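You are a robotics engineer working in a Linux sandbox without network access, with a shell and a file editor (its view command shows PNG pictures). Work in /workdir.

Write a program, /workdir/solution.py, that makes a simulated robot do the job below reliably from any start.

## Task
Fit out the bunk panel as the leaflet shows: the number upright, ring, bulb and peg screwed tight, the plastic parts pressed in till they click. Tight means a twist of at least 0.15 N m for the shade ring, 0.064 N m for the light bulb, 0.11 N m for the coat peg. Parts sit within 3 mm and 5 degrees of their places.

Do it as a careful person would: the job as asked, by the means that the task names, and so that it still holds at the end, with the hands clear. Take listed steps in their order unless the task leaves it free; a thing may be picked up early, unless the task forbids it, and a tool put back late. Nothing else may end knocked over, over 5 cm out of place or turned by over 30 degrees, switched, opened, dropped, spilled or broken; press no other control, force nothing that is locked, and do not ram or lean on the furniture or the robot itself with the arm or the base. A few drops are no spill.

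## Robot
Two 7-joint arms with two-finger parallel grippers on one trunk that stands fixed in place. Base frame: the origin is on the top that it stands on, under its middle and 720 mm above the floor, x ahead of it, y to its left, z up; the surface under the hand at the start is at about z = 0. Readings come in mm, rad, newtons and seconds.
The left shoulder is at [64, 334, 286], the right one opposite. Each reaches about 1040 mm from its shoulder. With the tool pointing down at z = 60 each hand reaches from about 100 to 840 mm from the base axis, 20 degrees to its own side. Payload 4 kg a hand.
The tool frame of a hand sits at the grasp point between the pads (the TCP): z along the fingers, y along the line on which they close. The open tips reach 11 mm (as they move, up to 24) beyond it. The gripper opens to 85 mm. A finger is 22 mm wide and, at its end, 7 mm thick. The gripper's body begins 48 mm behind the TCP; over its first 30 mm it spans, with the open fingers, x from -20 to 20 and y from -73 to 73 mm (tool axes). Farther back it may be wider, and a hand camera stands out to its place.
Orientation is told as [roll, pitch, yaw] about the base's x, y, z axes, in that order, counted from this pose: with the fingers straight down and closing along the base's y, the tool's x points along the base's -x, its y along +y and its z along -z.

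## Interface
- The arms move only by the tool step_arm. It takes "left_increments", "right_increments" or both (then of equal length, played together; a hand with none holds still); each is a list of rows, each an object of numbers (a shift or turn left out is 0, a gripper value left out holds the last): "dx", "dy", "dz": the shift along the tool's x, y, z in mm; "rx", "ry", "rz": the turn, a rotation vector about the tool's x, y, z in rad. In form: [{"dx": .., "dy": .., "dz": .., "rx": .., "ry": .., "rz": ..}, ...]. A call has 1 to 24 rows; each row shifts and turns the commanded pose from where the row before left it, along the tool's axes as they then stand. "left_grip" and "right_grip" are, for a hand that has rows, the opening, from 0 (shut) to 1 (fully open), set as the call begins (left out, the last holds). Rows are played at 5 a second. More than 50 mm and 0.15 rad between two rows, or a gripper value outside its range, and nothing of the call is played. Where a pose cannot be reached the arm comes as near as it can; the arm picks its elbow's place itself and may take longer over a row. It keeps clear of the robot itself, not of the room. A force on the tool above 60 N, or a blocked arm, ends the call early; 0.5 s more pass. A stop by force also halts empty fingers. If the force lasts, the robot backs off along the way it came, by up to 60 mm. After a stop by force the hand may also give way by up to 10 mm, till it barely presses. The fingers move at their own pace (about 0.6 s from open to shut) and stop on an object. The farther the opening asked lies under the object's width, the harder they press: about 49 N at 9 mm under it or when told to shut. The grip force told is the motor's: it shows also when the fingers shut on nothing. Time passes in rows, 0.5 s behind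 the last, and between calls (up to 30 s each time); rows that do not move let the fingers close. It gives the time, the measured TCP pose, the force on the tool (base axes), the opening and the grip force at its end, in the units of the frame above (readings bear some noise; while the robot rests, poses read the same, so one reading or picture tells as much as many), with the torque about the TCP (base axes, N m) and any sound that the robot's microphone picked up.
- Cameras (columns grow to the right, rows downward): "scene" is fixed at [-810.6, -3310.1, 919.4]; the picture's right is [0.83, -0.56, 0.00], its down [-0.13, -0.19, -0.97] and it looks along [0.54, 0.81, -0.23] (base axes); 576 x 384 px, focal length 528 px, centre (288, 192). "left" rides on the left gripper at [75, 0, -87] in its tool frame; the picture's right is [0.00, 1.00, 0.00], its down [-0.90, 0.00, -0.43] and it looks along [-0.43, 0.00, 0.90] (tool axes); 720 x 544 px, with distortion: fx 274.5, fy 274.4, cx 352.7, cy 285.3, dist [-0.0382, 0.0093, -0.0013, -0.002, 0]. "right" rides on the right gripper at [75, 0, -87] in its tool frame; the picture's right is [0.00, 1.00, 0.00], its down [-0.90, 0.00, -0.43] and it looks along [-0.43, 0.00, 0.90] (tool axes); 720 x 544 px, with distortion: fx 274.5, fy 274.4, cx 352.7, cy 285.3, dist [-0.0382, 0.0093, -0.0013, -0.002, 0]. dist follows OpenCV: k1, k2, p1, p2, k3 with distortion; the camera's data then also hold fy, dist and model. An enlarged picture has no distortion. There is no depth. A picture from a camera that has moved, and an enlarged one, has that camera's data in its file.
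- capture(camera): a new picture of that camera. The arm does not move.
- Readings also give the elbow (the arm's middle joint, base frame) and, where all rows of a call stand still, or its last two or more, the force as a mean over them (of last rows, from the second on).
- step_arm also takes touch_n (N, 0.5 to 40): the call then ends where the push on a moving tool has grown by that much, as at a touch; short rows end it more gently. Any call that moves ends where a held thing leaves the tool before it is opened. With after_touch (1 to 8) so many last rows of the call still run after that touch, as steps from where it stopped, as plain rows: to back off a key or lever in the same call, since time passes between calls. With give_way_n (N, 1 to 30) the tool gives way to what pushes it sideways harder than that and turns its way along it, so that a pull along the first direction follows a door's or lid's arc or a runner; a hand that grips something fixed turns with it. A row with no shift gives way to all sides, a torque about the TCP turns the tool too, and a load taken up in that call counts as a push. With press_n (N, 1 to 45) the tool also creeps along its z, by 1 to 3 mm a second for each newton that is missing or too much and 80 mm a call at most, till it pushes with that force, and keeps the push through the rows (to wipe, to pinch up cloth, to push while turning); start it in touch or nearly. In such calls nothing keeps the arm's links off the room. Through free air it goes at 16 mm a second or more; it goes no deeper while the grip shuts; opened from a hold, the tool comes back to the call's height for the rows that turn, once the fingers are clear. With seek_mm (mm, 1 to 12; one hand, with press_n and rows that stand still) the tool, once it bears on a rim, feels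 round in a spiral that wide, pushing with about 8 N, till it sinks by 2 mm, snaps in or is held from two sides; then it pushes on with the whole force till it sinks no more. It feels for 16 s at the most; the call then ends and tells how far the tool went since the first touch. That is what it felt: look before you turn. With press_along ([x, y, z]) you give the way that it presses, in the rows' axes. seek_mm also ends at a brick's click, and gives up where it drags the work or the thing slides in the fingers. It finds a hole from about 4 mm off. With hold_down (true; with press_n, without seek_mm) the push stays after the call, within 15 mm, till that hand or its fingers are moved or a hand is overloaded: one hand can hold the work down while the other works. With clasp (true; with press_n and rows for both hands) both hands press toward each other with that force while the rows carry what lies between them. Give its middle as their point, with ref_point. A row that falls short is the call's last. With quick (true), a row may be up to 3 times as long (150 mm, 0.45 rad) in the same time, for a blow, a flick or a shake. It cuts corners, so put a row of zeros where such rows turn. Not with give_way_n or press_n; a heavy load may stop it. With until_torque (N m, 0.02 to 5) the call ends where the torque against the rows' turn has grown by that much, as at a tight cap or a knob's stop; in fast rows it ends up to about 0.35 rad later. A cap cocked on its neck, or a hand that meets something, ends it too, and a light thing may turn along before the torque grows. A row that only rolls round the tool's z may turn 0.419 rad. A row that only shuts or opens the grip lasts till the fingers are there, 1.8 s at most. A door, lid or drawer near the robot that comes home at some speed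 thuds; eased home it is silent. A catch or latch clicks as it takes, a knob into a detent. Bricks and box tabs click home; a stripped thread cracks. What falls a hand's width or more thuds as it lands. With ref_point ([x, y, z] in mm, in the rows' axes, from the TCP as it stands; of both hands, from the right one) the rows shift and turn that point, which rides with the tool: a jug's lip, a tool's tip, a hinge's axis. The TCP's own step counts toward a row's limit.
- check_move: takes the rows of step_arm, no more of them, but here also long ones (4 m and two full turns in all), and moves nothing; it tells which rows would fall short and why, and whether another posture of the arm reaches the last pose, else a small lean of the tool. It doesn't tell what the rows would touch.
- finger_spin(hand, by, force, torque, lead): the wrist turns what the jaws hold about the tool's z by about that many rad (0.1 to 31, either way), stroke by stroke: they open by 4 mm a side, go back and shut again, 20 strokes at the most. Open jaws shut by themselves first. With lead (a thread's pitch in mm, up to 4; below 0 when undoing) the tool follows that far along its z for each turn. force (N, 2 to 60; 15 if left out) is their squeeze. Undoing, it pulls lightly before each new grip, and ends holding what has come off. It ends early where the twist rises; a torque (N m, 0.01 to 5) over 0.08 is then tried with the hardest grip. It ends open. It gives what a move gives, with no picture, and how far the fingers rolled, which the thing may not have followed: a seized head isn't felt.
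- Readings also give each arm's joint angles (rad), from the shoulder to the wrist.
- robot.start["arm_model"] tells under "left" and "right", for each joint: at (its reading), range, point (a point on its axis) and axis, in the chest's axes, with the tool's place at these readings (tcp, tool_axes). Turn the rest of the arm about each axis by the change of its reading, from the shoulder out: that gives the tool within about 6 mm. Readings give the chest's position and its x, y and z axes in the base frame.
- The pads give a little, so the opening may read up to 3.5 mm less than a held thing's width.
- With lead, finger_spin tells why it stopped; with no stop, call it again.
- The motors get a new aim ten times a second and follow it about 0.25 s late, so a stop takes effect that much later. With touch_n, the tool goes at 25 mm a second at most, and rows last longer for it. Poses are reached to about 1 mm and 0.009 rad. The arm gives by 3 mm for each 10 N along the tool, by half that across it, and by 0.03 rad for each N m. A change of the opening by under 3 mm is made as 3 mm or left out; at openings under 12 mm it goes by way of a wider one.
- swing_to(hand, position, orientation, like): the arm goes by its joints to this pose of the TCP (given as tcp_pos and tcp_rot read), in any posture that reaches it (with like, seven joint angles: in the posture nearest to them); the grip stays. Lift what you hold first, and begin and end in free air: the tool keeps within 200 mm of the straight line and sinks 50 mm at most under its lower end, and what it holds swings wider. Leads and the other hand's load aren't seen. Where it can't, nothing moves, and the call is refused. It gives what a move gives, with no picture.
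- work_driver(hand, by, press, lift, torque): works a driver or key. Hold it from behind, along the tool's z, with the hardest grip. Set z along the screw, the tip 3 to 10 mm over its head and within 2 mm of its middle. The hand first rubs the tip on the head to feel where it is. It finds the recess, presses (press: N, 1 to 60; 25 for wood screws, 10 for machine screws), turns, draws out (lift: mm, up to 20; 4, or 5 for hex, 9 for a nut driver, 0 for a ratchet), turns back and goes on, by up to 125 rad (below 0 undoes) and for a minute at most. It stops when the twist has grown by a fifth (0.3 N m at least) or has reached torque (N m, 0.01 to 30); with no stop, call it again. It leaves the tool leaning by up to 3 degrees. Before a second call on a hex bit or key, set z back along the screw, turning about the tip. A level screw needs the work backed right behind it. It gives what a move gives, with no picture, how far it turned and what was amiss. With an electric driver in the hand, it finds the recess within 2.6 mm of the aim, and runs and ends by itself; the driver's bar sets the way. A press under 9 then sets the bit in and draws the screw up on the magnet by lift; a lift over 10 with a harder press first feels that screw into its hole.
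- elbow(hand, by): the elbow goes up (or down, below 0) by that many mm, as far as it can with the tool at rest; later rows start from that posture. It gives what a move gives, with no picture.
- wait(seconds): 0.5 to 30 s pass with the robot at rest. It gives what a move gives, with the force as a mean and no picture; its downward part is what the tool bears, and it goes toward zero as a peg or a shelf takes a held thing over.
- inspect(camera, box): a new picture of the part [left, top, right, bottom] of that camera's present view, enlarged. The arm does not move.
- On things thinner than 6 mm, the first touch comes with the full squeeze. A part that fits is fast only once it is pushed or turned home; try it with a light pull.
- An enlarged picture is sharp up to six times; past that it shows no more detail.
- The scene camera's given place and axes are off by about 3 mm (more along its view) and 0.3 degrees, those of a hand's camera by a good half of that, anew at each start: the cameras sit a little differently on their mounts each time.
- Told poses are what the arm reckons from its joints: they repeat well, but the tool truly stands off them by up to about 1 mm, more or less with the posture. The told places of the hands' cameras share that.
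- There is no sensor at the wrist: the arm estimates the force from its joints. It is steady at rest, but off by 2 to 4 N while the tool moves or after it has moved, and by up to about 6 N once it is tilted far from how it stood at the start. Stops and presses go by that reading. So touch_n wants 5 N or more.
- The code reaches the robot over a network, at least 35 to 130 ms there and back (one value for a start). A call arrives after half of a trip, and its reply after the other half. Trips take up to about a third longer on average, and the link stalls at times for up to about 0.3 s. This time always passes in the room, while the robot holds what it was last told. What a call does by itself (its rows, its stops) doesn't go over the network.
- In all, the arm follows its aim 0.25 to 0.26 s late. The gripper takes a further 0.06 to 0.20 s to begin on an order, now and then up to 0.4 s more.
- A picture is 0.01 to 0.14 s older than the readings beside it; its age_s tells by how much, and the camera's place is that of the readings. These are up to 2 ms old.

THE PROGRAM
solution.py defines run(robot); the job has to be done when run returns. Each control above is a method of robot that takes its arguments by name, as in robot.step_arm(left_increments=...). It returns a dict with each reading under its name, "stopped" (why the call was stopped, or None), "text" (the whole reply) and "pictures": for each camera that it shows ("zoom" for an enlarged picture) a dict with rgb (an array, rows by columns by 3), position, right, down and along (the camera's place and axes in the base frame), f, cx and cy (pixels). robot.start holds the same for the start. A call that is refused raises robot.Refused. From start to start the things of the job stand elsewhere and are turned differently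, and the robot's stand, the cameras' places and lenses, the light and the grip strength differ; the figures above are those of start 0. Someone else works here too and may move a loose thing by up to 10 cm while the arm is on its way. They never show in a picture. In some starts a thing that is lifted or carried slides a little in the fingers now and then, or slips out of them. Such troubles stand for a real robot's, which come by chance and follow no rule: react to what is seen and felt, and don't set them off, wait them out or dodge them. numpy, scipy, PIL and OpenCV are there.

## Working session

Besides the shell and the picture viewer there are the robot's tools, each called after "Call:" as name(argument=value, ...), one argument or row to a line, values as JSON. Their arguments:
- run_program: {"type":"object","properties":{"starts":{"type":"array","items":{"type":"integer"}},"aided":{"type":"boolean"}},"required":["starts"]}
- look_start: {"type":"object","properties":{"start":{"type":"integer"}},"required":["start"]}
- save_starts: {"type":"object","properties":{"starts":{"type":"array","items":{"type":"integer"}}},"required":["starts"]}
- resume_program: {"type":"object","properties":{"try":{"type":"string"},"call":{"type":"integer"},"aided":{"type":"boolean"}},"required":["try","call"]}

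Start 0 reads:
time: 0.0
left_tcp_pos: [375.7, -21.0, 258.1]
left_tcp_rot: [0.0, 0.0, 0.0]
left_wrist_force: [0.0, 0.0, 0.0]
left_torque: [0.0, 0.0, 0.0]
left_finger_gap: 85.2
left_grip_force: 0.1
left_joint angles: [0.754, 0.433, -0.124, 1.468, 0.054, 1.244, 2.257]
left_elbow: [192.0, 213.0, 668.1]
right_tcp_pos: [389.4, -510.6, 309.8]
right_tcp_rot: [-0.002, 0.002, 0.0]
right_wrist_force: [0.0, 0.0, 0.0]
right_torque: [0.0, 0.0, 0.0]
right_finger_gap: 85.2
right_grip_force: 0.0
right_joint angles: [0.038, 0.188, 0.66, 1.676, -0.115, 1.319, -2.501]
right_elbow: [143.0, -333.0, 697.9]
chest position: [-0.1, 0.1, 285.8]
chest axes: [[1.0, 0.0, 0.0], [0.0, 1.0, 0.0], [0.0, 0.0, 1.0]]
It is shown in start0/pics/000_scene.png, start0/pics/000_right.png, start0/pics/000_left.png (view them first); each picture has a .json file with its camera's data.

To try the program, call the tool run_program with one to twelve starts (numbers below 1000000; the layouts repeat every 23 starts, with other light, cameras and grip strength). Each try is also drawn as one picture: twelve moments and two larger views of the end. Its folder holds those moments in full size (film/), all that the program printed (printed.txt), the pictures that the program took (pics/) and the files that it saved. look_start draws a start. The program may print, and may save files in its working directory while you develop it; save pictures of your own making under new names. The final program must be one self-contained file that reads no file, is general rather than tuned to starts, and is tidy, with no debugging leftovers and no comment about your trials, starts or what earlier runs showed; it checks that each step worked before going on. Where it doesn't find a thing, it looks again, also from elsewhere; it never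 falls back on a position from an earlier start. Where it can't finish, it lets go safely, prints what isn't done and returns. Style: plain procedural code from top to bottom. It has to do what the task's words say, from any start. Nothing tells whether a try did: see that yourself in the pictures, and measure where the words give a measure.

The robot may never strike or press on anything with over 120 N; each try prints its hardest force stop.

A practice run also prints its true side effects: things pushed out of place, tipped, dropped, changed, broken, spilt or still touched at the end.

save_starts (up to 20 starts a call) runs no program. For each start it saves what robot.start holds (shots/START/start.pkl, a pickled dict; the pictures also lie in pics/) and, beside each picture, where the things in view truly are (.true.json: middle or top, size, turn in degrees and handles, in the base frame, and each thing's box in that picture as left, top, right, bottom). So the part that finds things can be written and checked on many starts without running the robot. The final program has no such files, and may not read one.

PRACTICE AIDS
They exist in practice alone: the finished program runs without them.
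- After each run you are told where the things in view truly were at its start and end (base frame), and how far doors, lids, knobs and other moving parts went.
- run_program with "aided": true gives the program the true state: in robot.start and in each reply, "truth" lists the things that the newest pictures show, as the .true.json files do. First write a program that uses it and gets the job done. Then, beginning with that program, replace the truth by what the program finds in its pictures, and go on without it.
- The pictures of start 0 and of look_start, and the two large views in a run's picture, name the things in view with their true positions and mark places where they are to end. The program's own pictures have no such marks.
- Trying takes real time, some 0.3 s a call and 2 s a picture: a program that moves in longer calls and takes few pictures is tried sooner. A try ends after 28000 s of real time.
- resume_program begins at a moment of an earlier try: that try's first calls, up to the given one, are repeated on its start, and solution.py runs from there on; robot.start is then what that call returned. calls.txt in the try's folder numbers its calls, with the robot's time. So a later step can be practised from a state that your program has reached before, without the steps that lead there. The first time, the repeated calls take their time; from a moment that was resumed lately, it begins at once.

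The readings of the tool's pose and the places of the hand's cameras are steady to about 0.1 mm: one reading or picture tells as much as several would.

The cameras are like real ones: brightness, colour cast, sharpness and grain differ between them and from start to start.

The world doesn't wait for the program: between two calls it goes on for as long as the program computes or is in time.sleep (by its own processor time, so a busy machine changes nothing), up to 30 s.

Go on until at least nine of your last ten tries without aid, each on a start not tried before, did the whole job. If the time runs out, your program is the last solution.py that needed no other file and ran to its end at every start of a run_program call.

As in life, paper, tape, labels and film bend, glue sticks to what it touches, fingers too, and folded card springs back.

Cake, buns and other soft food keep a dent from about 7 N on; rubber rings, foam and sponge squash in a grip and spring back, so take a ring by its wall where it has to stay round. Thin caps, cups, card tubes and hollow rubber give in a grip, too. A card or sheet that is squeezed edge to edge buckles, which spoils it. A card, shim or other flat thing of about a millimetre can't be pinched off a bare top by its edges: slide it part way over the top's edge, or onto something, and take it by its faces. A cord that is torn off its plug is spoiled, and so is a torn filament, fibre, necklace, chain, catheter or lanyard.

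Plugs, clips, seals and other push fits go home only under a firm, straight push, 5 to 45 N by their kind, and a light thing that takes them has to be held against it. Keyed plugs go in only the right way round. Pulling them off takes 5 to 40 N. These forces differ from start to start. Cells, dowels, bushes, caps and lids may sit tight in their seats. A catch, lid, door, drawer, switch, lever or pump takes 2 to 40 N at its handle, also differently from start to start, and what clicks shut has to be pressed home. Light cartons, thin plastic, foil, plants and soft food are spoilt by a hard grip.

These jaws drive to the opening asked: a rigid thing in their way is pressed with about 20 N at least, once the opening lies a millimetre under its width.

```bash
cd /workdir; ls -laR . | head -50; cat start0/pics/*.json; nproc; free -g; python3 -V; python3 -c "import cv2, scipy, numpy; print(cv2.__version__, scipy.__version__, numpy.__version__)"
```

```text
.:
total 16
drwxr-xr-x  4 agent agent 4096 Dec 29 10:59 .
drwxr-xr-x 22 root  root  4096 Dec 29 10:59 ..
drwxr-xr-x  2 agent agent 4096 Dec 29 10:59 pics
drwxr-xr-x  3 agent agent 4096 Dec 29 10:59 start0

./pics:
total 8
drwxr-xr-x 2 agent agent 4096 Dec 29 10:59 .
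drwxr-xr-x 4 agent agent 4096 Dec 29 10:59 ..

./start0:
total 12
drwxr-xr-x 3 agent agent 4096 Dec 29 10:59 .
drwxr-xr-x 4 agent agent 4096 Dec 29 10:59 ..
drwxr-xr-x 2 agent agent 4096 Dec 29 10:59 pics

./start0/pics:
total 1400
drwxr-xr-x 2 agent agent   4096 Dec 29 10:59 .
drwxr-xr-x 3 agent agent   4096 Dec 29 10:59 ..
-rw-r--r-- 1 agent agent    269 Jan  1  1970 000_left.json
-rw-r--r-- 1 agent agent 506336 Jan  1  1970 000_left.png
-rw-r--r-- 1 agent agent    272 Jan  1  1970 000_right.json
-rw-r--r-- 1 agent agent 498159 Jan  1  1970 000_right.png
-rw-r--r-- 1 agent agent    195 Jan  1  1970 000_scene.json
-rw-r--r-- 1 agent agent 401884 Jan  1  1970 000_scene.png
{"position": [301.0, -21.2, 345.7], "right": [-0.0007, 1.0, 0.0019], "down": [0.9023, -0.0002, 0.431], "along": [0.431, 0.002, -0.9023], "f": 274.5, "cx": 352.7, "cy": 285.3, "fy": 274.4, "dist": [-0.0382, 0.0093, -0.0013, -0.002, 0], "model": "radial", "age_s": 0.044}{"position": [315.1, -510.8, 398.5], "right": [0.0001, 1.0, 0.0004], "down": [0.9035, -0.0002, 0.4285], "along": [0.4285, 0.0004, -0.9035], "f": 274.5, "cx": 352.7, "cy": 285.3, "fy": 274.4, "dist": [-0.0382, 0.0093, -0.0013, -0.002, 0], "model": "radial", "age_s": 0.021}{"position": [-810.6, -3310.1, 919.4], "right": [0.8312, -0.556, 0.0], "down": [-0.129, -0.1928, -0.9727], "along": [0.5409, 0.8085, -0.232], "f": 527.5, "cx": 288.0, "cy": 192.0, "age_s": 0.019}2
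               total        used        free      shared  buff/cache   available
Mem:               3           0           3           0           0           3
Swap:              0           0           0
Python 3.13.15
4.12.0 1.16.1 2.3.5
```

View /workdir/start0/pics/000_scene.png

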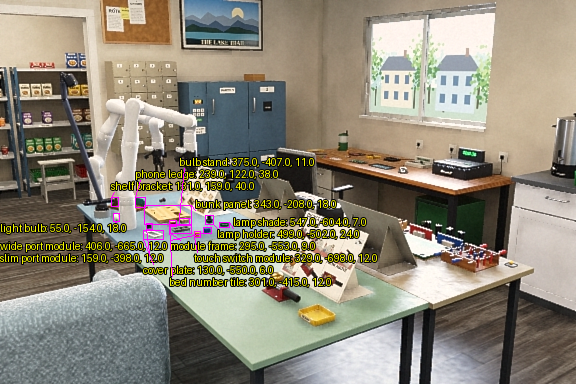

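View /workdir/start0/pics/000_right.png

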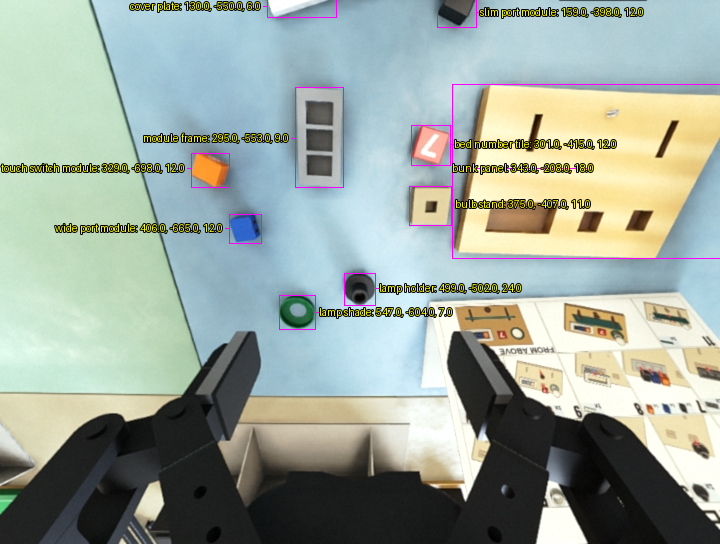

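View /workdir/start0/pics/000_left.png

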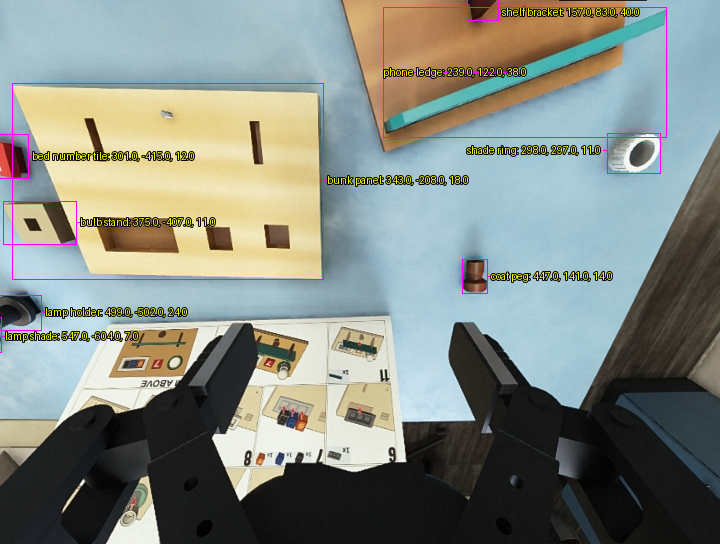

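Call:
save_starts(
  starts=[0,1,2,3,4,5,6,7,8,9,10,11,12,13,14,15,16,17,18,19],
)

```text
shots/0: start.pkl, pics/000_scene.true.json, pics/000_right.true.json, pics/000_left.true.json
shots/1: start.pkl, pics/000_scene.true.json, pics/000_right.true.json, pics/000_left.true.json
shots/2: start.pkl, pics/000_scene.true.json, pics/000_right.true.json, pics/000_left.true.json
shots/3: start.pkl, pics/000_scene.true.json, pics/000_right.true.json, pics/000_left.true.json
shots/4: start.pkl, pics/000_scene.true.json, pics/000_right.true.json, pics/000_left.true.json
shots/5: start.pkl, pics/000_scene.true.json, pics/000_right.true.json, pics/000_left.true.json
shots/6: start.pkl, pics/000_scene.true.json, pics/000_right.true.json, pics/000_left.true.json
shots/7: start.pkl, pics/000_scene.true.json, pics/000_right.true.json, pics/000_left.true.json
shots/8: start.pkl, pics/000_scene.true.json, pics/000_right.true.json, pics/000_left.true.json
shots/9: start.pkl, pics/000_scene.true.json, pics/000_right.true.json, pics/000_left.true.json
shots/10: start.pkl, pics/000_scene.true.json, pics/000_right.true.json, pics/000_left.true.json
shots/11: start.pkl, pics/000_scene.true.json, pics/000_right.true.json, pics/000_left.true.json
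shots/12: start.pkl, pics/000_scene.true.json, pics/000_right.true.json, pics/000_left.true.json
shots/13: start.pkl, pics/000_scene.true.json, pics/000_right.true.json, pics/000_left.true.json
shots/14: start.pkl, pics/000_scene.true.json, pics/000_right.true.json, pics/000_left.true.json
shots/15: start.pkl, pics/000_scene.true.json, pics/000_right.true.json, pics/000_left.true.json
shots/16: start.pkl, pics/000_scene.true.json, pics/000_right.true.json, pics/000_left.true.json
shots/17: start.pkl, pics/000_scene.true.json, pics/000_right.true.json, pics/000_left.true.json
shots/18: start.pkl, pics/000_scene.true.json, pics/000_right.true.json, pics/000_left.true.json
shots/19: start.pkl, pics/000_scene.true.json, pics/000_right.true.json, pics/000_left.true.json
```

Call:
save_starts(
  starts=[20,21,22],
)

```text
shots/20: start.pkl, pics/000_scene.true.json, pics/000_right.true.json, pics/000_left.true.json
shots/21: start.pkl, pics/000_scene.true.json, pics/000_right.true.json, pics/000_left.true.json
shots/22: start.pkl, pics/000_scene.true.json, pics/000_right.true.json, pics/000_left.true.json
```

```bash
cd /workdir; ls shots/0 shots/0/pics; for c in scene left right; do echo $c; cat shots/0/pics/000_$c.true.json; echo; done; python3 -c "
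import pickle
d=pickle.load(open('shots/0/start.pkl','rb'))
for k,v in d.items():
    if k!='pictures': print(k, v)
print({k:{kk:(vv if kk!='rgb' else vv.shape) for kk,vv in v.items()} for k,v in d['pictures'].items()})
"
```

```text
shots/0:
pics
start.pkl

shots/0/pics:
000_left.json
000_left.png
000_left.true.json
000_right.json
000_right.png
000_right.true.json
000_scene.json
000_scene.png
000_scene.true.json
scene
{"time_s": 0.0, "things": [{"name": "bunk panel", "centre": [343.0, -208.0, 18.0], "size": [300.0, 200.0, 36.0], "yaw": -92.0, "tilt": 0, "foot_top_z": [0.0, 36.0], "box": [144, 205, 191, 224]}, {"name": "lamp shade", "centre": [547.0, -604.0, 7.0], "size": [57.0, 57.0, 13.0], "yaw": 98.0, "tilt": 0, "foot_top_z": [0.0, 13.0], "box": [219, 222, 229, 227]}, {"name": "shelf bracket", "centre": [131.0, 159.0, 40.0], "size": [9.0, 64.0, 71.0], "yaw": -71.0, "tilt": 0, "foot_top_z": [4.0, 75.0], "box": [111, 197, 118, 206]}, {"name": "shelf bracket", "centre": [157.0, 83.0, 40.0], "size": [9.0, 64.0, 71.0], "yaw": -71.0, "tilt": 0, "foot_top_z": [4.0, 75.0]}, {"name": "phone ledge", "centre": [239.0, 122.0, 38.0], "size": [230.0, 9.0, 68.0], "yaw": -71.0, "tilt": 0, "foot_top_z": [4.0, 72.0], "box": [135, 197, 145, 207]}, {"name": "lamp holder", "centre": [499.0, -502.0, 24.0], "size": [48.0, 48.0, 48.0], "yaw": -171.0, "tilt": 0, "foot_top_z": [0.0, 48.0], "box": [205, 215, 213, 224]}, {"name": "shade ring", "centre": [298.0, 297.0, 11.0], "size": [35.0, 37.0, 22.0], "yaw": -37.0, "tilt": 0, "foot_top_z": [0.0, 22.0]}, {"name": "light bulb", "centre": [55.0, -154.0, 18.0], "size": [45.0, 45.0, 76.0], "yaw": -164.0, "tilt": 71, "foot_top_z": [-20.0, 56.0], "box": [113, 213, 119, 221]}, {"name": "module frame", "centre": [295.0, -553.0, 9.0], "size": [108.0, 54.0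, 17.0], "yaw": -3.0, "tilt": 0, "foot_top_z": [0.0, 17.0], "box": [170, 225, 191, 233]}, {"name": "touch switch module", "centre": [329.0, -698.0, 12.0], "size": [24.0, 32.0, 30.0], "yaw": -82.0, "tilt": 90, "foot_top_z": [0.0, 24.0], "box": [194, 231, 200, 237]}, {"name": "wide port module", "centre": [406.0, -665.0, 12.0], "size": [24.0, 32.0, 30.0], "yaw": -70.0, "tilt": 90, "foot_top_z": [0.0, 24.0], "box": [203, 227, 211, 233]}, {"name": "slim port module", "centre": [159.0, -398.0, 12.0], "size": [24.0, 32.0, 30.0], "yaw": -115.0, "tilt": 90, "foot_top_z": [0.0, 24.0], "box": [146, 223, 152, 229]}, {"name": "cover plate", "centre": [130.0, -550.0, 6.0], "size": [114.0, 58.0, 12.0], "yaw": 103.0, "tilt": 0, "foot_top_z": [0.0, 12.0], "box": [143, 230, 163, 239]}, {"name": "bed number tile", "centre": [301.0, -415.0, 12.0], "size": [36.0, 36.0, 23.0], "yaw": -104.0, "tilt": 0, "foot_top_z": [0.0, 23.0], "box": [169, 220, 176, 226]}, {"name": "coat peg", "centre": [447.0, 141.0, 14.0], "size": [30.0, 30.0, 40.0], "yaw": -174.0, "tilt": 80, "foot_top_z": [-5.0, 32.0]}, {"name": "bulb stand", "centre": [375.0, -407.0, 11.0], "size": [48.0, 48.0, 22.0], "yaw": -90.0, "tilt": 0, "foot_top_z": [0.0, 22.0], "box": [179, 218, 189, 224]}]}
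left
{"time_s": 0.0, "things": [{"name": "bunk panel", "centre": [343.0, -208.0, 18.0], "size": [300.0, 200.0, 36.0], "yaw": -92.0, "tilt": 0, "foot_top_z": [0.0, 36.0], "box": [12, 83, 323, 279]}, {"name": "lamp shade", "centre": [547.0, -604.0, 7.0], "size": [57.0, 57.0, 13.0], "yaw": 98.0, "tilt": 0, "foot_top_z": [0.0, 13.0], "box": [-26, 317, 1, 352]}, {"name": "shelf bracket", "centre": [131.0, 159.0, 40.0], "size": [9.0, 64.0, 71.0], "yaw": -71.0, "tilt": 0, "foot_top_z": [4.0, 75.0]}, {"name": "shelf bracket", "centre": [157.0, 83.0, 40.0], "size": [9.0, 64.0, 71.0], "yaw": -71.0, "tilt": 0, "foot_top_z": [4.0, 75.0], "box": [467, -1, 498, 20]}, {"name": "phone ledge", "centre": [239.0, 122.0, 38.0], "size": [230.0, 9.0, 68.0], "yaw": -71.0, "tilt": 0, "foot_top_z": [4.0, 72.0], "box": [383, 7, 666, 137]}, {"name": "lamp holder", "centre": [499.0, -502.0, 24.0], "size": [48.0, 48.0, 48.0], "yaw": -171.0, "tilt": 0, "foot_top_z": [0.0, 48.0], "box": [-22, 295, 41, 330]}, {"name": "shade ring", "centre": [298.0, 297.0, 11.0], "size": [35.0, 37.0, 22.0], "yaw": -37.0, "tilt": 0, "foot_top_z": [0.0, 22.0], "box": [607, 133, 660, 173]}, {"name": "light bulb", "centre": [55.0, -154.0, 18.0], "size": [45.0, 45.0, 76.0], "yaw": -164.0, "tilt": 71, "foot_top_z": [-20.0, 56.0]}, {"name": "module frame", "centre": [295.0, -553.0, 9.0], "size": [108.0, 54.0, 17.0], "yaw": -3.0, "tilt": 0, "foot_top_z": [0.0, 17.0]}, {"name": "touch switch module", "centre": [329.0, -698.0, 12.0], "size": [24.0, 32.0, 30.0], "yaw": -82.0, "tilt": 90, "foot_top_z": [0.0, 24.0]}, {"name": "wide port module", "centre": [406.0, -665.0, 12.0], "size": [24.0, 32.0, 30.0], "yaw": -70.0, "tilt": 90, "foot_top_z": [0.0, 24.0]}, {"name": "slim port module", "centre": [159.0, -398.0, 12.0], "size": [24.0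, 32.0, 30.0], "yaw": -115.0, "tilt": 90, "foot_top_z": [0.0, 24.0]}, {"name": "cover plate", "centre": [130.0, -550.0, 6.0], "size": [114.0, 58.0, 12.0], "yaw": 103.0, "tilt": 0, "foot_top_z": [0.0, 12.0]}, {"name": "bed number tile", "centre": [301.0, -415.0, 12.0], "size": [36.0, 36.0, 23.0], "yaw": -104.0, "tilt": 0, "foot_top_z": [0.0, 23.0], "box": [-27, 134, 28, 178]}, {"name": "coat peg", "centre": [447.0, 141.0, 14.0], "size": [30.0, 30.0, 40.0], "yaw": -174.0, "tilt": 80, "foot_top_z": [-5.0, 32.0], "box": [462, 259, 487, 293]}, {"name": "bulb stand", "centre": [375.0, -407.0, 11.0], "size": [48.0, 48.0, 22.0], "yaw": -90.0, "tilt": 0, "foot_top_z": [0.0, 22.0], "box": [3, 201, 76, 244]}]}
right
{"time_s": 0.0, "things": [{"name": "bunk panel", "centre": [343.0, -208.0, 18.0], "size": [300.0, 200.0, 36.0], "yaw": -92.0, "tilt": 0, "foot_top_z": [0.0, 36.0], "box": [452, 84, 726, 258]}, {"name": "lamp shade", "centre": [547.0, -604.0, 7.0], "size": [57.0, 57.0, 13.0], "yaw": 98.0, "tilt": 0, "foot_top_z": [0.0, 13.0], "box": [279, 295, 315, 329]}, {"name": "shelf bracket", "centre": [131.0, 159.0, 40.0], "size": [9.0, 64.0, 71.0], "yaw": -71.0, "tilt": 0, "foot_top_z": [4.0, 75.0]}, {"name": "shelf bracket", "centre": [157.0, 83.0, 40.0], "size": [9.0, 64.0, 71.0], "yaw": -71.0, "tilt": 0, "foot_top_z": [4.0, 75.0]}, {"name": "phone ledge", "centre": [239.0, 122.0, 38.0], "size": [230.0, 9.0, 68.0], "yaw": -71.0, "tilt": 0, "foot_top_z": [4.0, 72.0]}, {"name": "lamp holder", "centre": [499.0, -502.0, 24.0], "size": [48.0, 48.0, 48.0], "yaw": -171.0, "tilt": 0, "foot_top_z": [0.0, 48.0], "box": [344, 273, 375, 305]}, {"name": "shade ring", "centre": [298.0, 297.0, 11.0], "size": [35.0, 37.0, 22.0], "yaw": -37.0, "tilt": 0, "foot_top_z": [0.0, 22.0]}, {"name": "light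 bulb", "centre": [55.0, -154.0, 18.0], "size": [45.0, 45.0, 76.0], "yaw": -164.0, "tilt": 71, "foot_top_z": [-20.0, 56.0]}, {"name": "module frame", "centre": [295.0, -553.0, 9.0], "size": [108.0, 54.0, 17.0], "yaw": -3.0, "tilt": 0, "foot_top_z": [0.0, 17.0], "box": [295, 87, 343, 187]}, {"name": "touch switch module", "centre": [329.0, -698.0, 12.0], "size": [24.0, 32.0, 30.0], "yaw": -82.0, "tilt": 90, "foot_top_z": [0.0, 24.0], "box": [191, 153, 229, 187]}, {"name": "wide port module", "centre": [406.0, -665.0, 12.0], "size": [24.0, 32.0, 30.0], "yaw": -70.0, "tilt": 90, "foot_top_z": [0.0, 24.0], "box": [229, 214, 261, 243]}, {"name": "slim port module", "centre": [159.0, -398.0, 12.0], "size": [24.0, 32.0, 30.0], "yaw": -115.0, "tilt": 90, "foot_top_z": [0.0, 24.0], "box": [437, -2, 476, 27]}, {"name": "cover plate", "centre": [130.0, -550.0, 6.0], "size": [114.0, 58.0, 12.0], "yaw": 103.0, "tilt": 0, "foot_top_z": [0.0, 12.0], "box": [267, -3, 336, 17]}, {"name": "bed number tile", "centre": [301.0, -415.0, 12.0], "size": [36.0, 36.0, 23.0], "yaw": -104.0, "tilt": 0, "foot_top_z": [0.0, 23.0], "box": [411, 125, 450, 165]}, {"name": "coat peg", "centre": [447.0, 141.0, 14.0], "size": [30.0, 30.0, 40.0], "yaw": -174.0, "tilt": 80, "foot_top_z": [-5.0, 32.0]}, {"name": "bulb stand", "centre": [375.0, -407.0, 11.0], "size": [48.0, 48.0, 22.0], "yaw": -90.0, "tilt": 0, "foot_top_z": [0.0, 22.0], "box": [409, 186, 451, 225]}]}
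stopped None
text time: 0.0
left_tcp_pos: [375.7, -21.0, 258.1]
left_tcp_rot: [0.0, 0.0, 0.0]
left_wrist_force: [0.0, 0.0, 0.0]
left_torque: [0.0, 0.0, 0.0]
left_finger_gap: 85.2
left_grip_force: 0.1
left_joint angles: [0.754, 0.433, -0.124, 1.468, 0.054, 1.244, 2.257]
left_elbow: [192.0, 213.0, 668.1]
right_tcp_pos: [389.4, -510.6, 309.8]
right_tcp_rot: [-0.002, 0.002, 0.0]
right_wrist_force: [0.0, 0.0, 0.0]
right_torque: [0.0, 0.0, 0.0]
right_finger_gap: 85.2
right_grip_force: 0.0
right_joint angles: [0.038, 0.188, 0.66, 1.676, -0.115, 1.319, -2.501]
right_elbow: [143.0, -333.0, 697.9]
chest position: [-0.1, 0.1, 285.8]
chest axes: [[1.0, 0.0, 0.0], [0.0, 1.0, 0.0], [0.0, 0.0, 1.0]]
time 0.0
left_tcp_pos [375.7, -21.0, 258.1]
left_tcp_rot [0.0, 0.0, 0.0]
left_wrist_force [0.0, 0.0, 0.0]
left_torque [0.0, 0.0, 0.0]
left_finger_gap 85.2
left_grip_force 0.1
left_joint angles [0.754, 0.433, -0.124, 1.468, 0.054, 1.244, 2.257]
left_elbow [192.0, 213.0, 668.1]
right_tcp_pos [389.4, -510.6, 309.8]
right_tcp_rot [-0.002, 0.002, 0.0]
right_wrist_force [0.0, 0.0, 0.0]
right_torque [0.0, 0.0, 0.0]
right_finger_gap 85.2
right_grip_force 0.0
right_joint angles [0.038, 0.188, 0.66, 1.676, -0.115, 1.319, -2.501]
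right_elbow [143.0, -333.0, 697.9]
chest position [-0.1, 0.1, 285.8]
chest axes [[1.0, 0.0, 0.0], [0.0, 1.0, 0.0], [0.0, 0.0, 1.0]]
arm_model {'left': {'at': [0.75416, 0.43337, -0.12339, 1.46712, 0.0548, 1.24459, 2.25723], 'range': [[-3.05433, 3.05433], [-2.19911, 2.19911], [-3.05433, 3.05433], [0.03491, 2.53073], [-3.05433, 3.05433], [-2.04204, 2.04204], [-3.05433, 3.05433]], 'point': [[60.0, 330.0, -128.3], [63.7, 333.9, 0.0], [132.4, 278.1, 191.0], [192.0, 213.5, 382.2], [312.4, 56.7, 315.7], [375.9, -20.9, 281.8], [375.8, -21.0, 114.3]], 'axis': [[0.0, 0.0, -1.0], [0.6846, 0.7289, 0.0], [0.3061, -0.2875, 0.9075], [0.7608, 0.6469, -0.0517], [0.6009, -0.7322, -0.3206], [0.7731, 0.6343, 0.0003], [0.0001, 0.0003, -1.0]], 'slides': [False, False, False, False, False, False, False], 'tcp': [375.8, -21.0, -27.7], 'tool_axes': [[-1.0, -0.0006, -0.0001], [-0.0006, 1.0, 0.0003], [0.0001, 0.0003, -1.0]]}, 'right': {'at': [0.03892, 0.1878, 0.65921, 1.67587, -0.11572, 1.31947, -2.50071], 'range': [[-3.05433, 3.05433], [-2.19911, 2.19911], [-3.05433, 3.05433], [0.03491, 2.53073], [-3.05433, 3.05433], [-2.04204, 2.04204], [-3.05433, 3.05433]], 'point': [[60.0, -330.0, -128.3], [60.2, -335.4, 0.0], [99.7, -340.2, 206.7], [142.6, -333.5, 412.7], [307.9, -449.1, 359.9], [390.2, -510.3, 333.4], [389.9, -510.4, 166.0]], 'axis': [[0.0, 0.0, 1.0], [-0.0389, 0.9992, 0.0], [-0.1865, -0.0073, -0.9824], [0.5706, 0.8133, -0.1143], [-0.7758, 0.5794, 0.2498], [0.5978, 0.8016, -0.0025], [0.0024, 0.0014, 1.0]], 'slides': [False, False, False, False, False, False, False], 'tcp': [389.5, -510.6, 23.9], 'tool_axes': [[-1.0, -0.0001, 0.0024], [-0.0001, 1.0, -0.0014], [-0.0024, -0.0014, -1.0]]}}
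{'scene': {'position': array([ -810.6, -3310.1,   919.4]), 'right': array([ 0.8312, -0.556 ,  0.    ]), 'down': array([-0.129 , -0.1928, -0.9727]), 'along': array([ 0.5409,  0.8085, -0.232 ]), 'f': 527.5, 'cx': 288.0, 'cy': 192.0, 'age_s': 0.019, 'rgb': (384, 576, 3)}, 'right': {'position': array([ 315.1, -510.8,  398.5]), 'right': array([1.e-04, 1.e+00, 4.e-04]), 'down': array([ 9.035e-01, -2.000e-04,  4.285e-01]), 'along': array([ 4.285e-01,  4.000e-04, -9.035e-01]), 'f': 274.5, 'cx': 352.7, 'cy': 285.3, 'fy': 274.4, 'dist': array([-0.0382,  0.0093, -0.0013, -0.002 ,  0.    ]), 'model': 'radial', 'age_s': 0.021, 'rgb': (544, 720, 3)}, 'left': {'position': array([301. , -21.2, 345.7]), 'right': array([-7.0e-04,  1.0e+00,  1.9e-03]), 'down': array([ 9.023e-01, -2.000e-04,  4.310e-01]), 'along': array([ 0.431 ,  0.002 , -0.9023]), 'f': 274.5, 'cx': 352.7, 'cy': 285.3, 'fy': 274.4, 'dist': array([-0.0382,  0.0093, -0.0013, -0.002 ,  0.    ]), 'model': 'radial', 'age_s': 0.044, 'rgb': (544, 720, 3)}}
```

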